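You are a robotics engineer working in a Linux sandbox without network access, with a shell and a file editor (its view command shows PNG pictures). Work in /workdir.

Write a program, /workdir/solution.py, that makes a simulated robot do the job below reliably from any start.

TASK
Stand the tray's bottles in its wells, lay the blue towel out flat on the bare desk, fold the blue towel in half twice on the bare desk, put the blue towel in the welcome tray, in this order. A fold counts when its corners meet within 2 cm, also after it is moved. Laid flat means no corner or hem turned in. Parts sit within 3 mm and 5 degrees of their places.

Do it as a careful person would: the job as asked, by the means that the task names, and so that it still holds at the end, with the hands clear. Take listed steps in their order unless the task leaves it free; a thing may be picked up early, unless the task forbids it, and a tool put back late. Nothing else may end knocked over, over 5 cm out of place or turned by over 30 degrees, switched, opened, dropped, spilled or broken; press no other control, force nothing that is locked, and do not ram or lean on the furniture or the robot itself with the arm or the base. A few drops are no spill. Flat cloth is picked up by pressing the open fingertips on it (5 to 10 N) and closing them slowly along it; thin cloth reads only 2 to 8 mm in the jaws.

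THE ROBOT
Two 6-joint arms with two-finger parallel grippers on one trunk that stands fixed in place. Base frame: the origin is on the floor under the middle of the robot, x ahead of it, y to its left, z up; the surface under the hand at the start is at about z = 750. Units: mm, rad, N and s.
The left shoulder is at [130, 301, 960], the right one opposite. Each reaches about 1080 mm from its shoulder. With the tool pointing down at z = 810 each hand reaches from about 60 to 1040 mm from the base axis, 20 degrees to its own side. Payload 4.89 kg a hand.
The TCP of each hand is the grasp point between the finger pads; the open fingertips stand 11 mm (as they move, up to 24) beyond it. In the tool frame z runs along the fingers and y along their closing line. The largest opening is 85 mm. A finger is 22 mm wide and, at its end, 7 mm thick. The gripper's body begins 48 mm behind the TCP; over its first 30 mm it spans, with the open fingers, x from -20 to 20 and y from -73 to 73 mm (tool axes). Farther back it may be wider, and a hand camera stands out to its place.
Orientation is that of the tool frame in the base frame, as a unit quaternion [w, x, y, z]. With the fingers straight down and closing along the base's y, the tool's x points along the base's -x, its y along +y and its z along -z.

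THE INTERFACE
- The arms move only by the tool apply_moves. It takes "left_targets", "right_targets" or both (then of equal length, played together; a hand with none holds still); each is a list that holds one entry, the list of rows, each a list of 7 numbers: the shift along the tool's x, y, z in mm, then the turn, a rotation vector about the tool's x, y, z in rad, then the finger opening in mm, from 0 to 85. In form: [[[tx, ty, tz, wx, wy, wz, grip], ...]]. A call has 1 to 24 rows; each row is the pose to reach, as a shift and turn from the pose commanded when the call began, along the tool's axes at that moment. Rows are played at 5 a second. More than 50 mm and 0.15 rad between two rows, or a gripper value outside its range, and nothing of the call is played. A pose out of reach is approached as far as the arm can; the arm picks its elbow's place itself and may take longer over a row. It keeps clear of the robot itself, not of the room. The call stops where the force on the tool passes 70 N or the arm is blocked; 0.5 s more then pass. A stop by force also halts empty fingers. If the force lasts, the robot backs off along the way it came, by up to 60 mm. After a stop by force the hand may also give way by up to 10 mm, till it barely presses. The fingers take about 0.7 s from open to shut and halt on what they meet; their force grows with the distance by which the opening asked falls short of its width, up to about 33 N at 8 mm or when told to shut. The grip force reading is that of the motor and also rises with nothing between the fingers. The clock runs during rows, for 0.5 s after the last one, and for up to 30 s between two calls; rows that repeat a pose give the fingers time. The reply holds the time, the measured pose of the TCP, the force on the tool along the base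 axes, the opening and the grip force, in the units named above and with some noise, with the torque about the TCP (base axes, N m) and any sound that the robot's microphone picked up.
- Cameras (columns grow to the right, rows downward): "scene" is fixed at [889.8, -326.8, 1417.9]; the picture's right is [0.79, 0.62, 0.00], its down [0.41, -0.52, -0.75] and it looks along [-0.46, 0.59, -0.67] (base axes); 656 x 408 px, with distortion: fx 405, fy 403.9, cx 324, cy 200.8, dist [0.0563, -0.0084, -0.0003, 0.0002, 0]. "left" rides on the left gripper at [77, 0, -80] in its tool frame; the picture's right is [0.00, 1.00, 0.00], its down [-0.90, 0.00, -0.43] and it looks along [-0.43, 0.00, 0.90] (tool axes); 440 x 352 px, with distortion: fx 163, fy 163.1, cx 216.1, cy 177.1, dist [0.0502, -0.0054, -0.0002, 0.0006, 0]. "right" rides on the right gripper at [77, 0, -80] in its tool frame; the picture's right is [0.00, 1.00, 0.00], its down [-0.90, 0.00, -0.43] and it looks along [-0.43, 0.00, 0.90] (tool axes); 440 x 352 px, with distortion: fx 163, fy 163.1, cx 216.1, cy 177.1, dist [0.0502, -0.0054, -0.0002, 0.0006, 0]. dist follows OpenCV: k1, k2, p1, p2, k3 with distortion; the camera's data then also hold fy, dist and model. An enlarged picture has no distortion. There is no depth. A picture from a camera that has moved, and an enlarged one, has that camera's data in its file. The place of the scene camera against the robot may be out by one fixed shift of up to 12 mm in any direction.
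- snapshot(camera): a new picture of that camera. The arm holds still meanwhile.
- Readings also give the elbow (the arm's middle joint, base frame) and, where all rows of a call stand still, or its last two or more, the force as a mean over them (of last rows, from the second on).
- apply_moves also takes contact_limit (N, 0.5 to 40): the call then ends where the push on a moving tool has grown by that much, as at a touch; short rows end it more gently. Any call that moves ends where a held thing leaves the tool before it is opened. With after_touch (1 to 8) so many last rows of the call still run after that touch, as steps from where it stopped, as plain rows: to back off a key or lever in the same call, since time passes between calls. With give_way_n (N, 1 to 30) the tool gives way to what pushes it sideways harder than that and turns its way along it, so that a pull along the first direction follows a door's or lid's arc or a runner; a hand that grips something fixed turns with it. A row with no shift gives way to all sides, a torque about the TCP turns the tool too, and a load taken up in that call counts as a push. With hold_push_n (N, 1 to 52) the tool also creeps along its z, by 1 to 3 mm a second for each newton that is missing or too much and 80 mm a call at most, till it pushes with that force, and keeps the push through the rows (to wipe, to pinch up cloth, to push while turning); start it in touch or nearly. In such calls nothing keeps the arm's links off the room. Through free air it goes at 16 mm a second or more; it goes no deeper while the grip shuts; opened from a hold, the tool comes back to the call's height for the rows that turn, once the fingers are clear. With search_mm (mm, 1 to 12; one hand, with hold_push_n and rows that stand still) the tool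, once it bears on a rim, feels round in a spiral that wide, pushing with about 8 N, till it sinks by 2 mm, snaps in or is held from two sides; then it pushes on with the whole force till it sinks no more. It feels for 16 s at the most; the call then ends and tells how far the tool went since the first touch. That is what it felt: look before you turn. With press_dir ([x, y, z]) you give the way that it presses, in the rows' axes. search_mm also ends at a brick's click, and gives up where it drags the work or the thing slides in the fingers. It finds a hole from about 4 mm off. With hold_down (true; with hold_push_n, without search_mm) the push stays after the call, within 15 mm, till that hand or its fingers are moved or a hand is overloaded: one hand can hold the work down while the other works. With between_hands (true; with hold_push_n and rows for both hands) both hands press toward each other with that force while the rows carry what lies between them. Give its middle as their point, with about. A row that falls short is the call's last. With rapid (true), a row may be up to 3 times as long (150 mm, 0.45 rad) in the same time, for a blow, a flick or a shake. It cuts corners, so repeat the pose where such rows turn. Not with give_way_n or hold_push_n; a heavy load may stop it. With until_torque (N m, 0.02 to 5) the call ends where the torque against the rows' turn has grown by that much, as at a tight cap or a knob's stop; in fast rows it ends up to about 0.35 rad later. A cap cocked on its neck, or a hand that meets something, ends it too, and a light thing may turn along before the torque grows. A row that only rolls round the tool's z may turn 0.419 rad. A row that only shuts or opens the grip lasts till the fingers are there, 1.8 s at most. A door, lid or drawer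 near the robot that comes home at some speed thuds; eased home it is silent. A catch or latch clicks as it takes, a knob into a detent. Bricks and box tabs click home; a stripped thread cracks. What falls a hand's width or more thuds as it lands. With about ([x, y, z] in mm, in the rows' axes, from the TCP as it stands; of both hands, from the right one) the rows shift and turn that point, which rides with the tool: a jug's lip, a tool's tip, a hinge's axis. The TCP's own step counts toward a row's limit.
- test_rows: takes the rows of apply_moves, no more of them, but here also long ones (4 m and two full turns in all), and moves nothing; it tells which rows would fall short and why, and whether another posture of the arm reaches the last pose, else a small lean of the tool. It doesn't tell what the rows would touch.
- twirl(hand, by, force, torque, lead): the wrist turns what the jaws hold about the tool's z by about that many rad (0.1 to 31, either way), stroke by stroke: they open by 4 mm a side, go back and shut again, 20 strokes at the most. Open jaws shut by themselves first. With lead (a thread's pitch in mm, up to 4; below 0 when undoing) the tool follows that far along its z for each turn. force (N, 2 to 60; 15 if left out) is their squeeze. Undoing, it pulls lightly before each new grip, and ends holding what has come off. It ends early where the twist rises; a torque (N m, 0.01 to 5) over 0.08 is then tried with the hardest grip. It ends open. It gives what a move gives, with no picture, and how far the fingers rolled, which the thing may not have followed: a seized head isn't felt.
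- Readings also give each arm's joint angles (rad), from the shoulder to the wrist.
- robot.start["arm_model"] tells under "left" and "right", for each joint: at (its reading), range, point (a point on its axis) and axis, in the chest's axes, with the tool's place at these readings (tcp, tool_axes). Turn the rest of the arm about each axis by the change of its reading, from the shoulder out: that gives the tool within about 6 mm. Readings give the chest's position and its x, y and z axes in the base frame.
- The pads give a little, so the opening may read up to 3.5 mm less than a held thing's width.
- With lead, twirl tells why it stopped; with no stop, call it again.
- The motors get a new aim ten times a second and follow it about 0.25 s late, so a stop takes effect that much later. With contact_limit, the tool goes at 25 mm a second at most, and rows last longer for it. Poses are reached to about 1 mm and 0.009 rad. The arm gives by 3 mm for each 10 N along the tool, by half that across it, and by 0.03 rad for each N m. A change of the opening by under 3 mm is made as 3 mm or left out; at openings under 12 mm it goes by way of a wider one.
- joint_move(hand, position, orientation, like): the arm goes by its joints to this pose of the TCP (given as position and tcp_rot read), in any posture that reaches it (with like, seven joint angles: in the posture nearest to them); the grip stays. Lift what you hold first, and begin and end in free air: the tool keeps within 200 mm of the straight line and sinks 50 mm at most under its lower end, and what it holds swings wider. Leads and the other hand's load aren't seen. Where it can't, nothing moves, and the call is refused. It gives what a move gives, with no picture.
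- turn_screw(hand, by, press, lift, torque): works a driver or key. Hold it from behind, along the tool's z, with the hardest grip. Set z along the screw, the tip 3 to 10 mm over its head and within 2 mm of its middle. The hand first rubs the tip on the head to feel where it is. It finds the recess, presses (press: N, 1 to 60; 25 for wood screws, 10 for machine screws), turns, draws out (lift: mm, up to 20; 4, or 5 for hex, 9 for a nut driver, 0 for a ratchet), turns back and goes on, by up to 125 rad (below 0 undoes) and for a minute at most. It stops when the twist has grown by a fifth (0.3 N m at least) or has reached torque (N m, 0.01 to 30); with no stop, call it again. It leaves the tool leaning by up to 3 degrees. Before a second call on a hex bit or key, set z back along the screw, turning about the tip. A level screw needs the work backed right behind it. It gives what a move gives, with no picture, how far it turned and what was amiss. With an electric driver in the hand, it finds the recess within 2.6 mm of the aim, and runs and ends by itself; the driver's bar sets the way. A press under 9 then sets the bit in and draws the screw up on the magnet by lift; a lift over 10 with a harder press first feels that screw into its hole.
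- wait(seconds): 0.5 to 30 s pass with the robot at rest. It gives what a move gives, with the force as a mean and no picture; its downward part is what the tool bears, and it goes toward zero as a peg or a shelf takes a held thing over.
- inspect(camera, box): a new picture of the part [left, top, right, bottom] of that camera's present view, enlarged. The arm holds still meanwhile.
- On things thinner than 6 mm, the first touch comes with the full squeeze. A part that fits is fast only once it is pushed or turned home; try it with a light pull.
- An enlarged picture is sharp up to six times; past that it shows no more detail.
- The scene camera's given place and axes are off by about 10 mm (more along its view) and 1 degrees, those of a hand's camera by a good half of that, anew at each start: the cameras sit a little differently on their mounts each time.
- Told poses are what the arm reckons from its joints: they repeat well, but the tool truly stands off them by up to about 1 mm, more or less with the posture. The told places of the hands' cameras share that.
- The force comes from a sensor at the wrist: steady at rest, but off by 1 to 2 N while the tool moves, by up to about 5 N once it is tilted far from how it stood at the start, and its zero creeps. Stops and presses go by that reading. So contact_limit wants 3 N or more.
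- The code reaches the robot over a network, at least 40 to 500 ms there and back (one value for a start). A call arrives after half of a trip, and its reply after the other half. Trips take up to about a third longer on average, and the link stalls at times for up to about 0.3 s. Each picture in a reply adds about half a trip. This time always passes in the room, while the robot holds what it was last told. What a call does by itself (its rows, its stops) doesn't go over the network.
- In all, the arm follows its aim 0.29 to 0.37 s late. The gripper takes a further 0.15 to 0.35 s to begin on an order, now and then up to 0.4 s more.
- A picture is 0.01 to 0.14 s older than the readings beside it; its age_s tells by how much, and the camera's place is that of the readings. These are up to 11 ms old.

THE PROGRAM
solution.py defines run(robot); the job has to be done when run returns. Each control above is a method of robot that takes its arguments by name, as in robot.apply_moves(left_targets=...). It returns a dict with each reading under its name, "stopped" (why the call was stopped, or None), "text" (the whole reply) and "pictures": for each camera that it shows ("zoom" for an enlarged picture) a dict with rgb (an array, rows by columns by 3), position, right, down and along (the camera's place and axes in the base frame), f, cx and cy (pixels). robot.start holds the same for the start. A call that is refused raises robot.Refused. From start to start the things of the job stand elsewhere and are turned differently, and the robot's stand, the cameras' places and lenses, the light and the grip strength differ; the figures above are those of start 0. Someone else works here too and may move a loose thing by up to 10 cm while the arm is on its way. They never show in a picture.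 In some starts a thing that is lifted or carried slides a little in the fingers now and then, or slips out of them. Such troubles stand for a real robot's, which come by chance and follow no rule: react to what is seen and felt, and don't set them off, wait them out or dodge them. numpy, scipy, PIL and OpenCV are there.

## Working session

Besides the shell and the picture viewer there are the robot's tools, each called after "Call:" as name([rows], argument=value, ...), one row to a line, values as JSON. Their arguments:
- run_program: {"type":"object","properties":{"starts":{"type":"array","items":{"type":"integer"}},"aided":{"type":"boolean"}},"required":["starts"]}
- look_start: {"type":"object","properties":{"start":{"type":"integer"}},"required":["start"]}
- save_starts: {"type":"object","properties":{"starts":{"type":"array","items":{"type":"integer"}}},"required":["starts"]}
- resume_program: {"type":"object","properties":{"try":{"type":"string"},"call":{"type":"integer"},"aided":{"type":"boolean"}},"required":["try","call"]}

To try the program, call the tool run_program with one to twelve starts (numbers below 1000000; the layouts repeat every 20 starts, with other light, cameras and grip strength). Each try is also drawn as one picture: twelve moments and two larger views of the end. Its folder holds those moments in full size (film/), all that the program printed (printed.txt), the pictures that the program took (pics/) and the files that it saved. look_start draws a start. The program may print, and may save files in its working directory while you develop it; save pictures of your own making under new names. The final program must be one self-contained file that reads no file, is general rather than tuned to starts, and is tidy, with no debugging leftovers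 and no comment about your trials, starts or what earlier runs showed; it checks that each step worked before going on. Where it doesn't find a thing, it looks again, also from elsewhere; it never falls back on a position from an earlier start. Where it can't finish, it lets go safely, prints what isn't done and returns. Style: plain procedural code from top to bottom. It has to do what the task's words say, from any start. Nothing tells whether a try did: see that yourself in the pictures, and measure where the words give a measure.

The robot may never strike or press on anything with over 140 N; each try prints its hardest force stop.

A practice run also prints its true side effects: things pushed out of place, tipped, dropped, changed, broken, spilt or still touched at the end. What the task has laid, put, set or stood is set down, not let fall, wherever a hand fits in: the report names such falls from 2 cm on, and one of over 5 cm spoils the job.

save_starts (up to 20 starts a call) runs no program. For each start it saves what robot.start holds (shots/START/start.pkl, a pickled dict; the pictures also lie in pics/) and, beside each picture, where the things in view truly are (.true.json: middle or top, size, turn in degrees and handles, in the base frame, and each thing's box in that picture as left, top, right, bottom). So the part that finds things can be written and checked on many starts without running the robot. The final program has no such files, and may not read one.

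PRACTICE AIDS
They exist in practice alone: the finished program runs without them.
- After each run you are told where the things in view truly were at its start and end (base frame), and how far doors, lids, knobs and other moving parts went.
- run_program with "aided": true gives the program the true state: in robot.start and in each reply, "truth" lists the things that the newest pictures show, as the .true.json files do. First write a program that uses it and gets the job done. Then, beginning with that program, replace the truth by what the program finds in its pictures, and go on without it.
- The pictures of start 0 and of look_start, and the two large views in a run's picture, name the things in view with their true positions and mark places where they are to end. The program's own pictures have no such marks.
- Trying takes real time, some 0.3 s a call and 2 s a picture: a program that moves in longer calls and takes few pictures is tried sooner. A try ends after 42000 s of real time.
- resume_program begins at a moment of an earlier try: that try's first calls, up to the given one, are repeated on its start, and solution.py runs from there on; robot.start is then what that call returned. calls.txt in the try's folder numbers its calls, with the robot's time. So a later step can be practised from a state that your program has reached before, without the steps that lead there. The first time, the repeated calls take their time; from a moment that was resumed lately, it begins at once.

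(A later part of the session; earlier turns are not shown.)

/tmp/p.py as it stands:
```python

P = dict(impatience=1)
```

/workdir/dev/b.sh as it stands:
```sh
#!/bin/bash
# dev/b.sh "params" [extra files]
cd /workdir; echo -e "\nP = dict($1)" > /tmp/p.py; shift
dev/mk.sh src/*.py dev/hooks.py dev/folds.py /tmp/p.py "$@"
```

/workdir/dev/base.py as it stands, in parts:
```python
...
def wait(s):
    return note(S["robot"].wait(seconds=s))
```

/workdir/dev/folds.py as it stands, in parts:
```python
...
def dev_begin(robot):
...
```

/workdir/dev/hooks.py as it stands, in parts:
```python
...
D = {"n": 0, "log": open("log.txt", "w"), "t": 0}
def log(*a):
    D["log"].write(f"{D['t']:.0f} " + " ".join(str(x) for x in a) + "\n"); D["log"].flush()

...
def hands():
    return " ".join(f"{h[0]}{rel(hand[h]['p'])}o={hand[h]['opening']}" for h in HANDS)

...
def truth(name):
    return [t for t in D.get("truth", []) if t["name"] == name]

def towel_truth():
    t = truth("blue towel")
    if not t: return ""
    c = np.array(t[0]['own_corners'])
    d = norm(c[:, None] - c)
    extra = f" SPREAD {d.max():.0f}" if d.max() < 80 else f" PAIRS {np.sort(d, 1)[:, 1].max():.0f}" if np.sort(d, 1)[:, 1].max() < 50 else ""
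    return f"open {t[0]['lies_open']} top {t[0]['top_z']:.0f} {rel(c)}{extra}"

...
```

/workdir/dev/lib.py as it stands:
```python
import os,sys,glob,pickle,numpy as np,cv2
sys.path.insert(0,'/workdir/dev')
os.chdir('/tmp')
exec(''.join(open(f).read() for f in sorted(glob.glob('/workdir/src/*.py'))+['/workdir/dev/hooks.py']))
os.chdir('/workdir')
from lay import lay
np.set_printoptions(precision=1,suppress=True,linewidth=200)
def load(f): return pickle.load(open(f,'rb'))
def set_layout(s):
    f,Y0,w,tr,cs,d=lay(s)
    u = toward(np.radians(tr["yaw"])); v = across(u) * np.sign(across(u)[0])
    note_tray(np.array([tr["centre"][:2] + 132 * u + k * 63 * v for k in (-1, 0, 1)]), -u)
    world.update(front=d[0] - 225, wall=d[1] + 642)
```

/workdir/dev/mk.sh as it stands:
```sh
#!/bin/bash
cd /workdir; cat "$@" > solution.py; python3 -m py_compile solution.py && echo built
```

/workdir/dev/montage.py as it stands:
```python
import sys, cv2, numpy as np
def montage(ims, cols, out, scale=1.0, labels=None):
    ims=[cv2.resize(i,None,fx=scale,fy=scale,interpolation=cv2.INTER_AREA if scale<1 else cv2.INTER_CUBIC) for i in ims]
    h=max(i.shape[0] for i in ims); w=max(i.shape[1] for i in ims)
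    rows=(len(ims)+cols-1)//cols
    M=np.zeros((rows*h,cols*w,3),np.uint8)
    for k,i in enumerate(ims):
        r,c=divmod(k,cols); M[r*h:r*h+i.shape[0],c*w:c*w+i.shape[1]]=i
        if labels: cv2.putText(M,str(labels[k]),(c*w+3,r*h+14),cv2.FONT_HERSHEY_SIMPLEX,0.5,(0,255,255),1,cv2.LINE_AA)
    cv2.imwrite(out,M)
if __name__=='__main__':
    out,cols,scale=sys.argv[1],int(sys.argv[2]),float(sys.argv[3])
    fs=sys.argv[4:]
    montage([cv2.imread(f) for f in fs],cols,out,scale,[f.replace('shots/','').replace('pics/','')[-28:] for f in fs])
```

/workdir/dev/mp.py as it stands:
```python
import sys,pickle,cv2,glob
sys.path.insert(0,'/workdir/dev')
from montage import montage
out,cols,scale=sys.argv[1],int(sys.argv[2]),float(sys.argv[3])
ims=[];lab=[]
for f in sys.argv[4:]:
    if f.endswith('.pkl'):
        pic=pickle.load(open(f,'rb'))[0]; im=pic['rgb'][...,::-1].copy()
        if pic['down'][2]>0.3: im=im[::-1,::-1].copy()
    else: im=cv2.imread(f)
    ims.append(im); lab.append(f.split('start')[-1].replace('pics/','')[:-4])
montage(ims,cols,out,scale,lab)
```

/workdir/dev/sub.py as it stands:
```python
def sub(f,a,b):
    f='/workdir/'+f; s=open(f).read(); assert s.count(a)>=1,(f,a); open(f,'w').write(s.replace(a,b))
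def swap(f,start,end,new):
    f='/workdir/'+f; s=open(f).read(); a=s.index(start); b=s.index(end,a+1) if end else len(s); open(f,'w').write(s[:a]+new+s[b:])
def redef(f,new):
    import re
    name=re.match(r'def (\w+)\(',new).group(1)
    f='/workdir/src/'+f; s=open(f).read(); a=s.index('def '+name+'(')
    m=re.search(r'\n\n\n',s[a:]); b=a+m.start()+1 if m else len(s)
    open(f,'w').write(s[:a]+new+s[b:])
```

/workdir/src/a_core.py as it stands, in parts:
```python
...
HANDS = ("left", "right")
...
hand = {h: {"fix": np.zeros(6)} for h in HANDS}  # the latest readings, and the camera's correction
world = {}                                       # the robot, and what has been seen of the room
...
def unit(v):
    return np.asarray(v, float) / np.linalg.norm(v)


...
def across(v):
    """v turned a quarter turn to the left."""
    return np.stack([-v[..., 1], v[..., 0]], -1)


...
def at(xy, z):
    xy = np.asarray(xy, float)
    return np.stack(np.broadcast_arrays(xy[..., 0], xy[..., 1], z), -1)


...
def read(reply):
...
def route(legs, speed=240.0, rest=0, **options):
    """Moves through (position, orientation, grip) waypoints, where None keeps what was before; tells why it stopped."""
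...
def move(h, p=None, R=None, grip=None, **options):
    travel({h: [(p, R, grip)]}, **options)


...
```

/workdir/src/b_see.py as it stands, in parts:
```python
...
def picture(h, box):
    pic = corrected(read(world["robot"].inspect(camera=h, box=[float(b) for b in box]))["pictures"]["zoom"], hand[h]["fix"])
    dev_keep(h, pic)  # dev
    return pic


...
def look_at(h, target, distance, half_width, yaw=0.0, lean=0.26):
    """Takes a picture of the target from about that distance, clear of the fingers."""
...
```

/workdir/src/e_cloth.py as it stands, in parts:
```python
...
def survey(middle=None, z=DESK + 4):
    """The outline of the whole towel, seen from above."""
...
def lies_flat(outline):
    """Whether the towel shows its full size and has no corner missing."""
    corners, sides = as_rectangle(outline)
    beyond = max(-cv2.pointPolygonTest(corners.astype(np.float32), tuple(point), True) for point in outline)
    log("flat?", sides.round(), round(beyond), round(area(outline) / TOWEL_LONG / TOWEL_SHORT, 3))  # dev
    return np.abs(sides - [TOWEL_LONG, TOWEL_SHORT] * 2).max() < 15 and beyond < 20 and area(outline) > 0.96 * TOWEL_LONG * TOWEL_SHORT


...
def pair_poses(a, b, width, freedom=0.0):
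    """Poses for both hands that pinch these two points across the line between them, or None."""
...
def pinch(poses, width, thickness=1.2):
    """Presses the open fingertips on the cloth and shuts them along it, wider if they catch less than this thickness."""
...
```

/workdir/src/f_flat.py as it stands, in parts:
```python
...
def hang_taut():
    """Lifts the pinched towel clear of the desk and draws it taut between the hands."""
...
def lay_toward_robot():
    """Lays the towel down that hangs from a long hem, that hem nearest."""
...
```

```bash
cd /workdir && sed -n '/=== first_fold/,/=== even_out_on_desk/p' runs/076_start130/log.txt | cut -c1-170; grep -h FOLD1 runs/069*/log.txt runs/071*/log.txt runs/076*/log.txt | sed 's/.*len/len/'; ls runs/076_start130/{17,18,19,20}*.pkl | xargs -n1 basename | tr '\n' ' '; ls -l --time-style=full-iso runs/076*/log.txt | cut -c35-
```

```text
407 === first_fold 170
409 survey 116 open 0.98 top 772 [[335,415,753],[331,24,754],[35,27,753],[49,409,772]]
409 flat? [394. 293. 390. 296.] 9 0.981
415 flat? [394. 293. 390. 296.] 9 0.981
415 still 0
429 pinch l[193,399,782]o=6.0 r[184,42,799]o=36.4
436 lag [4]
437 pinch l[193,399,782]o=6.0 r[183,41,780]o=4.0
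448 === second_fold 187
457 survey 59 open 0.5 top 779 [[194,426,765],[208,32,759],[199,24,753],[172,410,753]] PAIRS 30
457 FOLD1 call 190 len 402 widths [145, 149, 145] sides [400, 143, 403, 138] area 0.500 top-bottom [8, -9] [16, -22] z [3, 3, 9, 15]
457 size [410. 156.] 1.0
460 still 0
467 pinch l[147,80,779]o=8.0 r[-87,-808,1060]o=85.2
473 lag [4]
474 hold l[144,377,796]o=7.6 r[-87,-808,1060]o=85.2
478 === even_out_on_desk 199
len 394 widths [144, 150, 147] sides [398, 140, 401, 134] area 0.494 top-bottom [-2, -5] [-3, -7] z [3, 4, 7, 16]
len 401 widths [152, 149, 147] sides [400, 151, 403, 136] area 0.505 top-bottom [-1, -6] [-4, -8] z [3, 5, 7, 7]
len 398 widths [151, 149, 153] sides [395, 148, 403, 151] area 0.504 top-bottom [3, -3] [4, -11] z [3, 6, 11, 16]
len 396 widths [138, 150, 150] sides [401, 137, 400, 149] area 0.491 top-bottom [-1, -4] [-1, -5] z [3, 3, 8, 14]
len 397 widths [143, 150, 141] sides [401, 140, 407, 140] area 0.493 top-bottom [3, -7] [2, -10] z [3, 5, 7, 18]
len 399 widths [147, 150, 147] sides [405, 144, 403, 147] area 0.500 top-bottom [2, -3] [3, -5] z [3, 3, 8, 12]
len 395 widths [144, 151, 147] sides [399, 141, 401, 138] area 0.495 top-bottom [-1, -11] [-3, -10] z [3, 4, 6, 13]
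len 400 widths [145, 150, 144] sides [408, 144, 405, 135] area 0.499 top-bottom [-2, -6] [-1, -10] z [3, 3, 13, 16]
len 397 widths [143, 150, 147] sides [400, 141, 404, 135] area 0.497 top-bottom [-3, -6] [-4, -12] z [3, 4, 7, 9]
len 396 widths [150, 149, 143] sides [399, 149, 400, 141] area 0.494 top-bottom [-1, -6] [-3, -7] z [3, 4, 8, 10]
len 398 widths [142, 150, 145] sides [407, 141, 400, 140] area 0.496 top-bottom [0, -6] [-2, -4] z [3, 3, 8, 8]
len 399 widths [139, 152, 148] sides [408, 138, 402, 145] area 0.501 top-bottom [-2, -7] [-3, -9] z [3, 4, 6, 8]
len 399 widths [149, 147, 141] sides [395, 141, 401, 146] area 0.489 top-bottom [-5, 20] [5, -6] z [4, 4, 6, 14]
len 399 widths [137, 151, 142] sides [409, 137, 402, 139] area 0.492 top-bottom [0, -6] [-2, -4] z [3, 3, 8, 9]
len 396 widths [137, 149, 145] sides [400, 139, 401, 144] area 0.487 top-bottom [0, -5] [-2, -6] z [3, 4, 8, 9]
len 399 widths [151, 148, 142] sides [400, 134, 404, 149] area 0.495 top-bottom [0, -3] [-3, -7] z [3, 3, 10, 21]
len 398 widths [147, 149, 149] sides [401, 146, 402, 146] area 0.499 top-bottom [-1, -8] [0, -7] z [3, 3, 9, 11]
len 402 widths [145, 149, 145] sides [400, 143, 403, 138] area 0.500 top-bottom [8, -9] [16, -22] z [3, 3, 9, 15]
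len 397 widths [147, 148, 150] sides [401, 145, 401, 144] area 0.499 top-bottom [2, -5] [-3, -7] z [3, 5, 9, 9]
len 394 widths [141, 149, 146] sides [396, 140, 394, 134] area 0.487 top-bottom [-2, -5] [-6, -10] z [3, 5, 6, 8]
len 397 widths [143, 149, 135] sides [401, 134, 410, 138] area 0.488 top-bottom [1, -7] [-2, -4] z [3, 3, 8, 13]
len 398 widths [142, 151, 146] sides [400, 142, 403, 140] area 0.497 top-bottom [1, -7] [-3, -5] z [3, 3, 7, 10]
len 395 widths [140, 148, 146] sides [402, 140, 398, 143] area 0.487 top-bottom [-1, -3] [0, -5] z [3, 3, 8, 9]
len 400 widths [138, 149, 148] sides [408, 136, 401, 146] area 0.496 top-bottom [-1, -5] [-3, -6] z [3, 4, 8, 9]
len 397 widths [149, 147, 136] sides [399, 135, 405, 149] area 0.485 top-bottom [1, -8] [4, -8] z [3, 5, 10, 10]
170_l.pkl 172_l.pkl 174_l.pkl 190_l.pkl 192_l.pkl 201_l.pkl 203_l.pkl 205_l.pkl 7-01-03 21:33:00.864480554 +0000 runs/076_start120/log.txt
7-01-03 23:11:58.964731013 +0000 runs/076_start126/log.txt
7-01-03 21:34:52.592485266 +0000 runs/076_start129/log.txt
7-01-03 21:45:16.708511590 +0000 runs/076_start130/log.txt
7-01-03 21:31:15.328476102 +0000 runs/076_start131/log.txt
7-01-03 21:28:57.432470286 +0000 runs/076_start132/log.txt
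7-01-03 21:38:10.328493606 +0000 runs/076_start134/log.txt
7-01-03 23:15:35.736740156 +0000 runs/076_start135/log.txt
7-01-03 21:46:17.810392658 +0000 runs/076_start136/log.txt
7-01-03 21:33:32.912481905 +0000 runs/076_start137/log.txt
7-01-04 05:28:55.937684959 +0000 runs/076_start138/log.txt
7-01-03 21:42:40.156504987 +0000 runs/076_start139/log.txtls: cannot access 'runs/076_start130/18*.pkl': No such file or directory
```

```bash
cd /workdir && for d in runs/069* runs/071* runs/076*; do grep -A2 "=== first_fold" $d/log.txt | grep -v "===\|^--" | sed 's/^[0-9]* //' | paste - - | sed "s|^|${d: -3} |; s/survey //; s/flat? //"; done; python3 - <<'E'
import glob,re
out=[]
for d in ['076_start130','071_start127','069_start109','076_start139','076_start126','069_start118','076_start134','071_start121']:
    n=int(re.findall(r'=== first_fold (\d+)',open(f'/workdir/runs/{d}/log.txt').read())[0])
    out.append(f'runs/{d}/{n:03d}_l.pkl')
open('/tmp/fl','w').write(' '.join(out))
E
python3 dev/sv.py view/a.png 4 $(cat /tmp/fl)
```

```text
101 114 open 0.98 top 764 [[19,405,753],[57,11,753],[339,40,764],[310,422,753]]	[396. 287. 386. 292.] 14 0.969
103 117 open 0.99 top 763 [[34,412,753],[95,18,753],[381,69,753],[325,449,753]]	[401. 293. 390. 296.] 10 0.992
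109 116 open 0.99 top 764 [[334,421,758],[330,29,759],[34,25,753],[51,422,756]]	[395. 286. 399. 298.] 10 0.984
113 114 open 0.98 top 761 [[23,415,753],[23,30,753],[315,24,758],[315,421,753]]	[398. 291. 385. 293.] 8 0.969
113 117 open 0.99 top 762 [[36,16,753],[40,414,756],[337,409,753],[332,20,762]]	[391. 297. 400. 298.] 7 0.991
115 116 open 0.99 top 760 [[316,428,753],[317,30,756],[24,34,753],[22,419,754]]	[389. 294. 400. 296.] 6 0.981
118 115 open 0.98 top 760 [[37,407,753],[82,12,753],[366,42,759],[328,427,753]]	[397. 288. 389. 292.] 15 0.978
119 118 open 1.0 top 764 [[26,426,753],[24,28,754],[318,27,764],[322,421,757]]	[397. 298. 399. 296.] 6 1.005
121 115 open 0.99 top 759 [[29,408,753],[58,12,753],[346,34,753],[323,421,753]]	[398. 287. 388. 294.] 13 0.977
122 115 open 1.0 top 759 [[25,428,753],[20,39,753],[317,33,754],[315,430,753]]	[398. 291. 392. 294.] 7 0.974
124 115 open 0.98 top 761 [[25,421,753],[23,34,753],[317,27,753],[316,424,753]]	[398. 292. 388. 294.] 7 0.975
125 116 open 0.99 top 759 [[29,422,753],[21,34,754],[317,24,753],[317,421,753]]	[400. 289. 389. 298.] 6 0.982
127 114 open 0.98 top 773 [[60,31,753],[21,416,753],[309,445,759],[324,58,753]]	[386. 282. 401. 289.] 18 0.968
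128 115 open 0.98 top 760 [[22,420,753],[21,34,753],[316,28,753],[315,425,753]]	[399. 293. 390. 295.] 7 0.98
120 114 open 0.98 top 760 [[30,422,753],[21,36,754],[315,27,753],[316,424,753]]	[398. 285. 386. 294.] 8 0.967
126 116 open 1.0 top 762 [[36,426,753],[31,29,754],[320,27,762],[332,418,755]]	[393. 294. 397. 292.] 7 0.99
129 117 open 1.0 top 758 [[337,411,753],[321,18,757],[26,30,753],[42,424,757]]	[395. 296. 396. 295.] 7 0.992
130 116 open 0.98 top 772 [[335,415,753],[331,24,754],[35,27,753],[49,409,772]]	[394. 293. 390. 296.] 9 0.981
131 116 open 0.99 top 759 [[34,413,753],[87,18,753],[377,68,753],[324,447,753]]	[399. 294. 386. 293.] 8 0.986
132 113 open 0.98 top 759 [[31,421,753],[64,25,753],[348,50,753],[321,434,753]]	[396. 284. 386. 291.] 13 0.962
134 116 open 1.0 top 758 [[316,422,753],[316,26,757],[21,33,753],[20,420,755]]	[390. 295. 399. 297.] 6 0.984
135 114 open 0.99 top 760 [[316,24,754],[315,422,753],[22,417,753],[23,32,755]]	[398. 293. 388. 295.] 8 0.973
136 114 open 0.99 top 760 [[20,420,753],[22,32,754],[316,28,753],[315,426,753]]	[385. 291. 396. 290.] 7 0.97
137 116 open 1.0 top 758 [[23,422,753],[20,34,754],[316,25,754],[314,423,753]]	[387. 296. 399. 292.] 6 0.985
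139 113 open 1.0 top 760 [[315,434,755],[320,35,753],[31,32,754],[20,418,756]]	[387. 290. 396. 296.] 5 0.961
```

View /workdir/view/a.png

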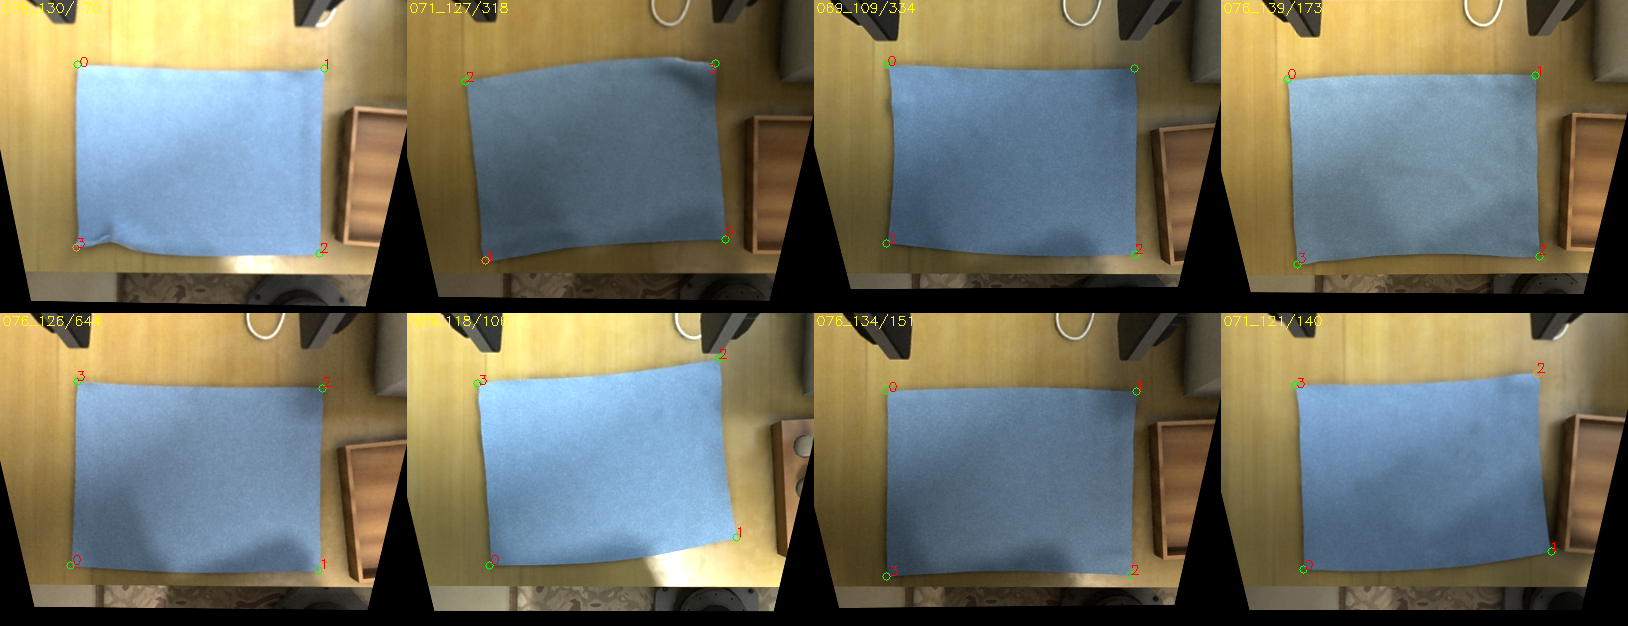

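```bash
cd /workdir && sed -n '/=== lay/,/=== first_fold/p' runs/076_start130/log.txt | grep -v "flat?\|still\|lag" | cut -c1-150; sed -n '/=== lay/,/=== first_fold/p' runs/069_start115/log.txt | grep "survey" | tail -6; cat > dev/r_knot.py <<'E'

def closeups(p, views=((0, 0.26), (-1.57, -0.2))):
    for yaw, lean in views:
        look_at("left", at(p, 760), 170, 60, yaw, lean)

def begin(robot):
    world["robot"] = robot
    read(robot.start)
    for h in HANDS:
        hand[h]["grip"] = 85
    dev_begin(robot)

def run(robot):
    begin(robot)
    outline = survey()
    c = np.array(truth("blue towel")[0]["own_corners"])[3, :2]
    closeups(c + [-15, -30], ((0, 0.26), (0, 0.8), (-1.57, -0.3), (1.57, -0.3), (0, -0.3)))
E
dev/b.sh "pkl='076_start138/126_l.pkl', step=2" dev/r_knot.py
```

```text
164 === lay_out_flat 90
172 survey 35 open 0.3 top 822 [[195,179,753],[271,75,753],[197,6,756],[85,214,753]]
172 spread False 74 [[191,31],[101,229]] stalls 0
188 pinch l[99,233,784]o=5.6 r[191,31,798]o=42.4
202 pinch l[99,233,784]o=5.6 r[191,31,780]o=5.2
216 taut 225 l[91,375,1091]o=5.2 r[87,41,1090]o=3.2 open 0.11 top 1080 [[91,400,797],[124,27,826],[85,48,1034],[101,427,1064]]
238 survey 114 open 0.97 top 767 [[31,416,753],[59,21,753],[352,50,753],[321,422,753]]
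238 spread True 967 [[57,405],[81,38]] stalls 0
254 pinch l[57,405,780]o=4.4 r[81,39,798]o=36.4
266 pinch l[57,405,781]o=4.4 r[81,39,780]o=5.6
271 taut 366 l[90,408,1090]o=4.0 r[87,39,1090]o=5.6 open 0.12 top 1078 [[82,420,1051],[77,33,1051],[99,31,811],[89,409,814]]
294 survey 114 open 0.97 top 767 [[20,416,753],[25,30,757],[319,29,753],[315,411,753]]
294 spread True 975 [[45,405],[45,45]] stalls 1
313 pinch l[46,405,780]o=6.0 r[45,45,798]o=36.4
321 pinch l[46,405,780]o=6.0 r[45,45,779]o=4.4
326 taut 360 l[91,402,1090]o=6.0 r[88,39,1091]o=4.4 open 0.14 top 1080 [[83,413,1051],[87,28,1062],[86,25,810],[87,404,814]]
349 survey 114 open 0.96 top 767 [[23,412,753],[23,23,753],[318,23,753],[317,405,753]]
349 spread True 933 [[49,397],[47,39]] stalls 2
370 pinch l[48,397,780]o=6.4 r[46,38,797]o=36.4
381 pinch l[48,397,780]o=6.4 r[46,38,780]o=6.4
386 taut 358 l[89,400,1091]o=6.4 r[88,37,1089]o=6.4 open 0.12 top 1079 [[80,415,1055],[82,33,1053],[79,28,808],[86,408,816]]
407 survey 116 open 0.98 top 772 [[335,415,753],[331,24,754],[35,27,753],[49,409,772]]
407 === first_fold 170
471 survey 98 open 0.82 top 785 [[303,396,773],[318,59,753],[77,4,785],[30,363,753]]
531 survey 112 open 0.95 top 777 [[1,420,754],[78,91,758],[285,20,753],[295,419,753]]
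596 survey 99 open 0.84 top 778 [[39,419,754],[2,80,753],[256,-4,760],[313,382,753]]
657 survey 92 open 0.78 top 772 [[44,431,753],[134,49,753],[237,-1,754],[288,394,753]]
715 survey 78 open 0.66 top 768 [[232,435,758],[185,48,758],[138,6,753],[90,401,753]]
774 survey 116 open 0.99 top 760 [[316,428,753],[317,30,756],[24,34,753],[22,419,754]]
built
```

Call:
resume_program(try="076_start138", call=126, aided=true)

```text
start 138: the program ran to its end; ended at 309 s after 13 calls; force stops 0; side effects: none; picture: runs/077_start138/film.png
truly, at the start (base frame, mm): welcome tray middle [558.0, -6.0, 764.0], turned 93.0 degrees; mouthwash bottle middle [583.0, -110.0, 798.0], turned 93.0 degrees; mouthwash bottle middle [534.0, -40.0, 798.0], turned 93.0 degrees; mouthwash bottle middle [571.0, 34.0, 798.0], turned 93.0 degrees; blue towel middle [585.0, 377.0, 771.0], its own corners [[588.0, 424.0, 753.0], [656.0, 312.0, 753.0], [591.0, 261.0, 754.0], [476.0, 460.0, 753.0]], 28% lying open; bare desk top [615.0, 194.0, 750.0], turned -90.0 degrees; welcome tray top [559.0, -39.0, 756.0], turned 93.0 degrees; white box middle [812.0, -50.0, 825.0], turned -93.0 degrees
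truly, at the end (base frame, mm): welcome tray middle [558.0, -6.0, 764.0], turned 93.0 degrees; mouthwash bottle middle [486.0, 121.0, 798.0], turned 98.0 degrees; mouthwash bottle middle [550.0, 125.0, 798.0], turned 98.0 degrees; mouthwash bottle middle [614.0, 129.0, 798.0], turned 84.0 degrees; blue towel middle [565.0, 435.0, 754.0], its own corners [[414.0, 631.0, 753.0], [414.0, 242.0, 754.0], [708.0, 239.0, 753.0], [703.0, 602.0, 783.0]], 96% lying open; bare desk top [615.0, 194.0, 750.0], turned -90.0 degrees; welcome tray top [559.0, -39.0, 756.0], turned 93.0 degrees
```

```bash
cd /workdir; python3 dev/mp.py view/a.png 3 1.3 runs/077*/*.pkl
```

```text
(no output)
```

View /workdir/view/a.png

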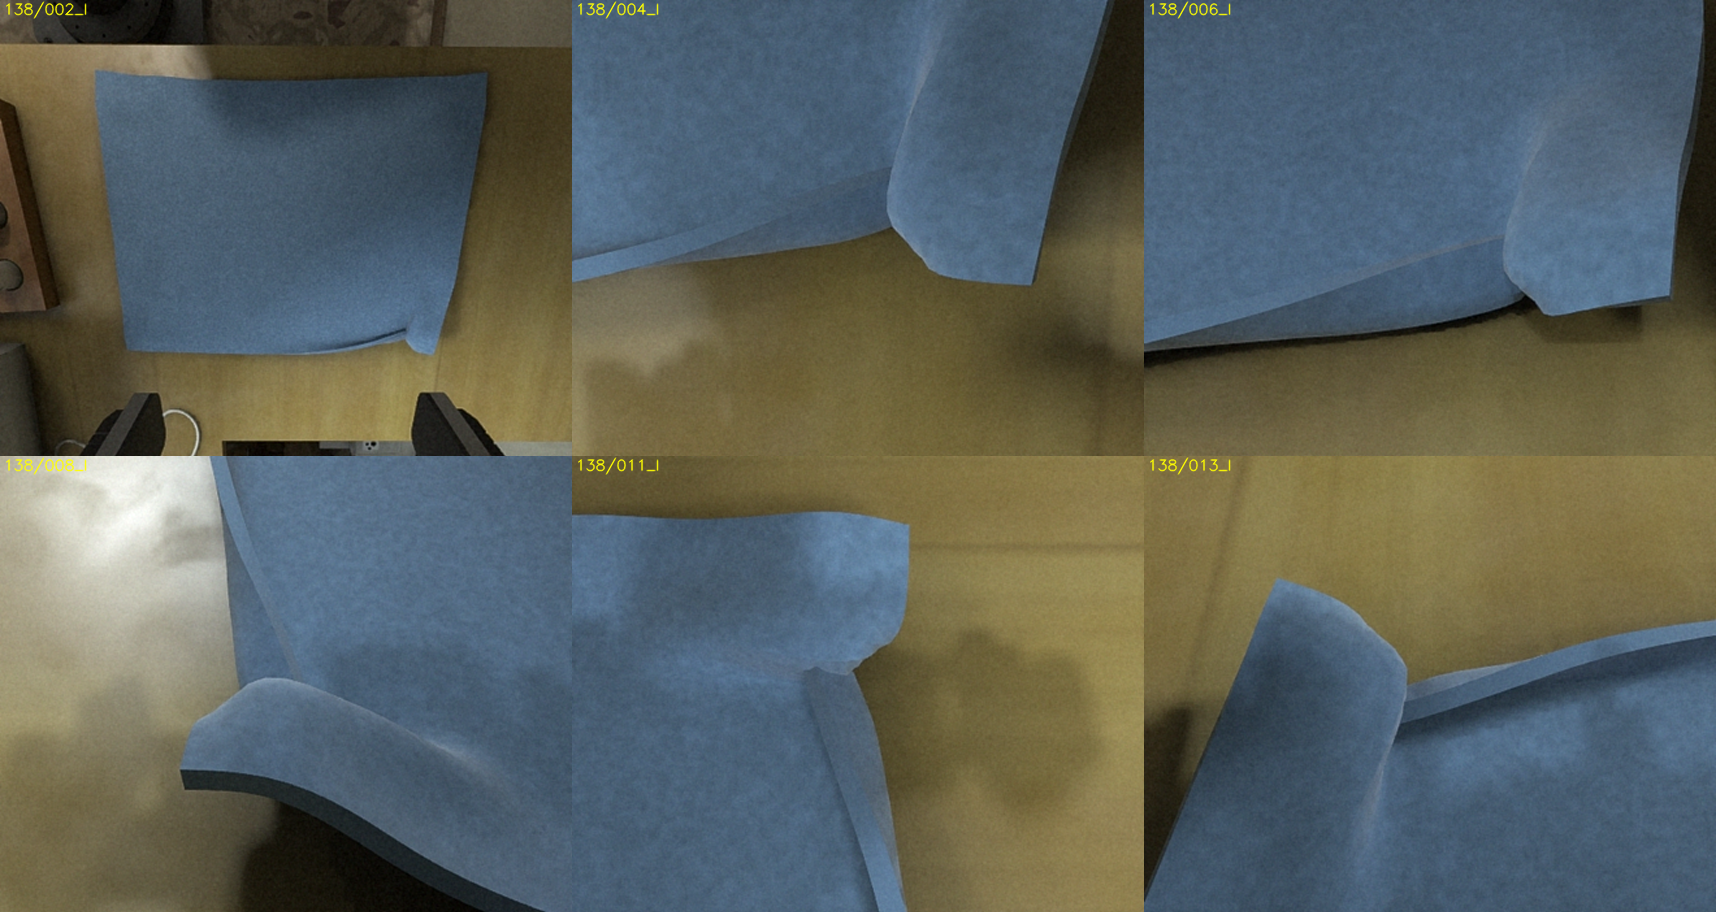

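```bash
cd /workdir && cat > /tmp/e.py <<'E'
exec(open('/workdir/dev/sub.py').read())
swap('dev/r_knot.py','def run(robot):',None,'''def run(robot):
    begin(robot)
    outline = survey()
    c = np.array(truth("blue towel")[0]["own_corners"])[:, :2]
    a, b = c[P["ends"][0]], c[P["ends"][1]]
    along = unit(b - a)
    pts = np.array([a + P["ins"][0] * along, b - P["ins"][1] * along]) + P.get("deep", 24) * across(along)
    poses = pair_poses(*pts, 36, 1.3)
    pinch(poses, 36)
    hang_taut()
    for f in P["pulls"]:
        p0 = hand["left"]["p"]
        r = route({"left": [(p0 + [0, 60, 0], None, None)]}, speed=10, contact_limit=f)
        log("pull", f, r is not None, hands(), D["last"]["left_force"], D["last"]["right_force"])
        read(robot.wait(seconds=1))
        picture("left", [60, 0, 380, 256]); log(D["last"].get("left_force"), towel_truth())
        if min(hand[h]["opening"] for h in HANDS) < 1.2:
            return
    move("left", hand["right"]["p"] + [0, 372, 0])
    lay_toward_robot()
    lies_flat(survey())
''')
E
python3 /tmp/e.py; dev/b.sh "pkl='076_start138/126_l.pkl', step=2, ends=(2,3), ins=(15,2), pulls=(4,4,4,4)" dev/r_knot.py
```

```text
built
```

Call:
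resume_program(try="076_start138", call=126, aided=true)

```text
start 138: the program ran to its end; ended at 358 s after 35 calls; force stops 0; side effects: none; picture: runs/078_start138/film.png
truly, at the start (base frame, mm): welcome tray middle [558.0, -6.0, 764.0], turned 93.0 degrees; mouthwash bottle middle [583.0, -110.0, 798.0], turned 93.0 degrees; mouthwash bottle middle [534.0, -40.0, 798.0], turned 93.0 degrees; mouthwash bottle middle [571.0, 34.0, 798.0], turned 93.0 degrees; blue towel middle [585.0, 377.0, 771.0], its own corners [[588.0, 424.0, 753.0], [656.0, 312.0, 753.0], [591.0, 261.0, 754.0], [476.0, 460.0, 753.0]], 28% lying open; bare desk top [615.0, 194.0, 750.0], turned -90.0 degrees; welcome tray top [559.0, -39.0, 756.0], turned 93.0 degrees; white box middle [812.0, -50.0, 825.0], turned -93.0 degrees
truly, at the end (base frame, mm): welcome tray middle [558.0, -6.0, 764.0], turned 93.0 degrees; mouthwash bottle middle [486.0, 121.0, 798.0], turned 98.0 degrees; mouthwash bottle middle [550.0, 125.0, 798.0], turned 98.0 degrees; mouthwash bottle middle [614.0, 129.0, 798.0], turned 84.0 degrees; blue towel middle [558.0, 441.0, 754.0], its own corners [[705.0, 640.0, 753.0], [700.0, 242.0, 753.0], [405.0, 247.0, 753.0], [469.0, 598.0, 800.0]], 95% lying open; bare desk top [615.0, 194.0, 750.0], turned -90.0 degrees; welcome tray top [559.0, -39.0, 756.0], turned 93.0 degrees
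```

```bash
cd /workdir; cut -c1-170 runs/078*/log.txt; python3 dev/mp.py view/a.png 4 1.0 runs/078*/*.pkl
```

```text
287 survey 113 open 0.96 top 784 [[22,425,753],[22,36,754],[316,33,753],[311,396,783]]
293 flat? [390. 296. 377. 298.] 11 0.964
293 still 0
302 pinch l[286,393,779]o=4.1 r[292,45,799]o=36.4
309 pinch l[286,393,779]o=4.1 r[292,46,780]o=4.1
319 taut 352 l[90,412,1090]o=4.1 r[88,40,1089]o=4.1 open 0.09 top 1089 [[102,431,813],[97,36,810],[102,32,1059],[91,418,1073]]
321 pull 4 True l[90,418,1089]o=4.1 r[87,42,1090]o=4.1 [-0.5, -2.7, -0.8] [0.8, 3.4, -0.9]
322 None open 0.07 top 1088 [[91,434,813],[94,40,810],[101,35,1060],[91,423,1073]]
325 pull 4 True l[90,423,1089]o=4.1 r[87,45,1090]o=4.1 [-1.0, -3.2, -1.1] [0.1, 4.5, -0.5]
326 None open 0.07 top 1088 [[91,437,813],[94,44,810],[101,39,1061],[91,428,1073]]
329 pull 4 True l[90,426,1089]o=4.1 r[87,47,1090]o=4.1 [-0.4, -3.8, -0.3] [0.3, 4.8, -0.8]
330 None open 0.07 top 1088 [[90,439,813],[94,47,811],[100,41,1061],[91,431,1073]]
332 pull 4 True l[90,429,1090]o=4.1 r[87,49,1090]o=4.1 [-1.7, -4.3, -0.8] [0.4, 4.8, -0.7]
334 None open 0.07 top 1088 [[90,442,814],[94,49,811],[100,44,1061],[91,434,1073]]
358 survey 114 open 0.95 top 800 [[313,434,753],[308,36,753],[13,41,753],[77,392,800]]
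358 flat? [401. 261. 381. 295.] 15 0.969
```

```bash
cd /workdir && wc -l src/*.py && cat src/a_core.py
```

```text
  251 src/a_core.py
  132 src/b_see.py
   99 src/c_tray.py
  201 src/d_bottles.py
  254 src/e_cloth.py
  175 src/f_flat.py
  261 src/g_fold.py
   35 src/h_run.py
 1408 total
"""Stands the bottles in the tray's wells, lays the towel flat, folds it twice and puts it in the tray.

Lengths are in mm and angles in rad, in the base frame. All seeing is done with the hand cameras.
"""
from itertools import combinations, product

import cv2
import numpy as np
from scipy.ndimage import gaussian_filter1d, gaussian_gradient_magnitude, map_coordinates, maximum_filter1d, median_filter
from scipy.optimize import least_squares
from scipy.spatial.transform import Rotation

# The robot
HANDS = ("left", "right")
SIDE = {"left": 1, "right": -1}
ARM_BASE = {"left": np.array([60.0, 420.0]), "right": np.array([60.0, -420.0])}
PARKING = {"left": np.array([470.0, 620.0, 1080.0]), "right": np.array([400.0, -600.0, 1060.0])}
SHOULDER_Z, UPPER_ARM, FOREARM, ARM_RADIUS = 960.0, 425.0, 392.0, 56.0
CAMERA = np.array([77.0, 0.0, -80.0])
HAND_BALLS = np.array([[0, 0, -60, 26], [0, 42, -40, 22], [0, -42, -40, 22], [0, 0, -105, 42], [0, 0, -160, 44],
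                       [0, 0, -230, 62], [*CAMERA, 28]], float)  # x, y, z in the tool frame, and radius

# The things
DESK = 750.0
DESK_DEPTH = 450.0
BOX_DEPTH, BOX_FROM_WALL, BOX_TOP = 292.0, (715.0, 1055.0), 905.0  # the room that is kept free for the white box
CLEAR = 945.0  # a height at which a hand passes over everything on the desk
TRAY_FLOOR, TRAY_RIM = 756.0, 778.0
WELL_MOUTH = 776.5
TRAY_HALF = np.array([165.0, 105.0])
WELLS_FROM_MIDDLE, WELL_PITCH, WELL_RADIUS = 132.0, 63.5, 16.0
COMPARTMENT_FROM_MIDDLE, COMPARTMENT_HALF = 33.0, np.array([124.0, 97.0])
BOTTLE_HEIGHT, BOTTLE_WIDTH, CAP_LEVEL = 84.0, 30.0, 831.0
BOTTLE_GRIP = 43.0  # the height of the TCP over the foot of a held bottle
TOWEL_LONG, TOWEL_SHORT = 399.0, 295.0
CREEP = 2.0  # how far off its middle the towel is pinched, as the upper half of a fold comes out longer

UP = np.array([0.0, 0.0, 1.0])

hand = {h: {"fix": np.zeros(6)} for h in HANDS}  # the latest readings, and the camera's correction
world = {}                                       # the robot, and what has been seen of the room


class Trouble(Exception):
    """A step did not work."""


class Moved(Trouble):
    """A thing is no longer where it was seen."""


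# ---------------------------------------------------------------- geometry

def unit(v):
    return np.asarray(v, float) / np.linalg.norm(v)


def norm(v):
    return np.linalg.norm(v, axis=-1)


def heading(v):
    return np.arctan2(v[1], v[0])


def toward(angle):
    return np.array([np.cos(angle), np.sin(angle)])


def across(v):
    """v turned a quarter turn to the left."""
    return np.stack([-v[..., 1], v[..., 0]], -1)


def wrap(angle, period=2 * np.pi):
    return (angle + period / 2) % period - period / 2


def at(xy, z):
    xy = np.asarray(xy, float)
    return np.stack(np.broadcast_arrays(xy[..., 0], xy[..., 1], z), -1)


def turned(rotation_vector):
    return Rotation.from_rotvec(rotation_vector).as_matrix()


def down(yaw=0.0, lean=0.0, lean_to=np.pi):
    """The tool pointing down, its jaws closing along y turned by yaw, its tip leaning toward the heading lean_to."""
    return turned(at(-lean * across(toward(lean_to)), 0)) @ turned(yaw * UP) @ np.diag([-1.0, 1.0, -1.0])


def turn_between(first, last):
    """The rotation vector, in the tool's axes, between two orientations, by the way round that the wrist's stop leaves open."""
    turn = Rotation.from_matrix(first.T @ last).as_rotvec()
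    yaws = [heading(-R[:2, 0] - across(R[:2, 1])) for R in (first, last)]
    return turn - 2 * np.pi * unit(turn) if abs(yaws[1] - yaws[0]) > 3 and turn[2] * (yaws[1] - yaws[0]) > 0 else turn


def tip_length(opening):
    """How far the fingertips stand beyond the TCP."""
    return np.interp(opening, [0, 20, 45, 65, 85], [24, 24, 22, 18, 11])


def arm_points(h, p, R):
    """Points along the forearm and the wrist at this pose; None unless the arm gets there with its joints off their stops."""
    base = at(ARM_BASE[h], SHOULDER_Z)
    wrist = p - 242 * R[:, 2] - base
    if norm(wrist[:2]) < 180:
        return None
    plane = toward(heading(wrist) + SIDE[h] * np.arcsin(133 / norm(wrist[:2])))
    link = unit(np.cross(R[:, 2], at(across(plane), 0)))
    joint = wrist - 100 * link
    end = at(plane * (joint[:2] @ plane), joint[2])
    if not 150 < norm(end) < 806 or abs(np.arctan2(link @ R[:, 1], -link @ R[:, 0])) > 2.85:
        return None
    pitch = np.arctan2(end[2], end[:2] @ plane) + np.arccos((UPPER_ARM ** 2 + end @ end - FOREARM ** 2) / (2 * UPPER_ARM * norm(end)))
    elbow = UPPER_ARM * at(np.cos(pitch) * plane, np.sin(pitch))
    return base + np.r_[np.linspace(elbow, end, 12), [(end + joint) / 2, joint]]


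def reaches(h, p, R):
    return arm_points(h, p, R) is not None


def tray_axes():
    return np.c_[world["tray"]["axis"], across(world["tray"]["axis"])]


def compartment():
    return world["tray"]["middle"] + COMPARTMENT_FROM_MIDDLE * world["tray"]["axis"]


def hand_balls(p, R):
    return p + HAND_BALLS[:, :3] @ R.T


def fits(h, p, R, bottles=()):
    """Whether the arm gets to this pose, and keeps off the desk, the wall, the white box, the tray and the bottles."""
    arm = arm_points(h, p, R)
    if arm is None:
        return False
    c, radius = np.r_[hand_balls(p, R), arm], np.r_[HAND_BALLS[:, 3], np.full(len(arm), ARM_RADIUS)] + 4
    tray = world["tray"]
    local = (c[:, :2] - tray["middle"]) @ tray_axes()
    from_wall = world["wall"] - c[:, 1]
    beside_box = np.maximum(BOX_FROM_WALL[0] - from_wall, from_wall - BOX_FROM_WALL[1])
    gaps = [c[:, 2] - DESK, from_wall,
            norm(np.maximum(np.c_[np.abs(local) - TRAY_HALF, c[:, 2] - TRAY_RIM], 0)),
            norm(np.maximum(np.c_[world["front"] + BOX_DEPTH - c[:, 0], beside_box, c[:, 2] - BOX_TOP], 0))]
    for bottle in (*tray["wells"], *bottles):
        gaps.append(norm(np.maximum(np.c_[norm(c[:, :2] - bottle) - 14, c[:, 2] - TRAY_FLOOR - BOTTLE_HEIGHT], 0)))
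    return bool(np.all(np.array(gaps) > radius))


# ---------------------------------------------------------------- moving

def read(reply):
    for h in HANDS:
        if h + "_position" in reply:
            w, x, y, z = reply[h + "_tcp_rot"]
            hand[h].update(p=np.array(reply[h + "_position"], float), R=Rotation.from_quat([x, y, z, w]).as_matrix(),
                           opening=reply[h + "_opening"])
    dev_read(reply)  # dev
    return reply


def arrived(goals):
    """Whether the hands are at these points; one that lags is given a moment more."""
    if any(norm(hand[h]["p"] - goal) > 4 for h, goal in goals.items()):
        log("lag", [round(norm(hand[h]["p"] - goal)) for h, goal in goals.items()])  # dev
        read(world["robot"].wait(seconds=0.6))
    return all(norm(hand[h]["p"] - goal) < 10 for h, goal in goals.items())


def play(paths, **options):
    """Plays (position, orientation, grip) rows for one hand or both; tells why they were stopped, or None."""
    for first in range(0, len(next(iter(paths.values()))), 24):
        targets = {}
        for h, path in paths.items():
            p0, R0 = hand[h]["p"], hand[h]["R"]
            rows = [[*R0.T @ (p - p0), *Rotation.from_matrix(R0.T @ R).as_rotvec(), grip] for p, R, grip in path[first:first + 24]]
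            targets[h + "_targets"] = [np.array(rows).tolist()]
            hand[h]["grip"] = rows[-1][6]
        try:
            stopped = read(world["robot"].apply_moves(**targets, **options))["stopped"]
        except world["robot"].Refused as refusal:
            raise Trouble(f"a move was refused: {refusal}")
        if stopped:
            return stopped
        if not options and not arrived({h: path[:first + 24][-1][0] for h, path in paths.items()}):
            log("SHORT", hands(), D["last"]["text"][:500].replace("\n", " | "))  # dev
            return "a hand fell short"
    return None


def route(legs, speed=240.0, rest=0, **options):
    """Moves through (position, orientation, grip) waypoints, where None keeps what was before; tells why it stopped."""
    paths = {h: [(hand[h]["p"], hand[h]["R"], hand[h]["grip"])] for h in legs}
    for waypoints in zip(*legs.values()):
        steps = {}
        for h, (p, R, grip) in zip(legs, waypoints):
            p0, R0, grip0 = paths[h][-1]
            steps[h] = (np.zeros(3) if p is None else p - p0,
                        np.zeros(3) if R is None else turn_between(R0, R),
                        grip0 if grip is None else grip)
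        count = int(np.ceil(max(max(5 * norm(shift) / speed, norm(turn) / 0.135, 1) for shift, turn, _ in steps.values())))
        for h, (shift, turn, grip) in steps.items():
            p0, R0, _ = paths[h][-1]
            paths[h] += [(p0 + shift * i / count, R0 @ turned(turn * i / count), grip) for i in range(1, count + 1)]
    return play({h: path[1:] + path[-1:] * rest for h, path in paths.items()}, **options)


def travel(legs, **options):
    """A route that has to run to its end."""
    stopped = route(legs, **options)
    if stopped:
        raise Trouble(stopped)


def move(h, p=None, R=None, grip=None, **options):
    travel({h: [(p, R, grip)]}, **options)


def touch_down(h, lowest, force=4):
    """Lowers the hand till it touches; False if it gets to the height lowest without a touch."""
    return route({h: [(at(hand[h]["p"], lowest), None, None)]}, speed=25, contact_limit=force) is not None


def above(h, p, R, z):
    """The point over this pose at the height z or higher, drawn in as far as the arm's reach asks."""
    p = at(p, max(z, p[2]))
    for _ in range(12):
        if not reaches(h, p, R) and norm(p[:2] - ARM_BASE[h]) > 600:
            p = p - at(10 * unit(p[:2] - ARM_BASE[h]), 0)
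    return p


def rise(h, z):
    """The waypoint straight over the hand."""
    return above(h, hand[h]["p"], hand[h]["R"], z), None, None


def park(h):
    if norm(hand[h]["p"] - PARKING[h]) > 20:
        travel({h: [rise(h, CLEAR), (PARKING[h], down(), 85)]})


def make_way(h):
    """Takes the other hand, which is empty, out of this one's way."""
    park("left" if h == "right" else "right")
```

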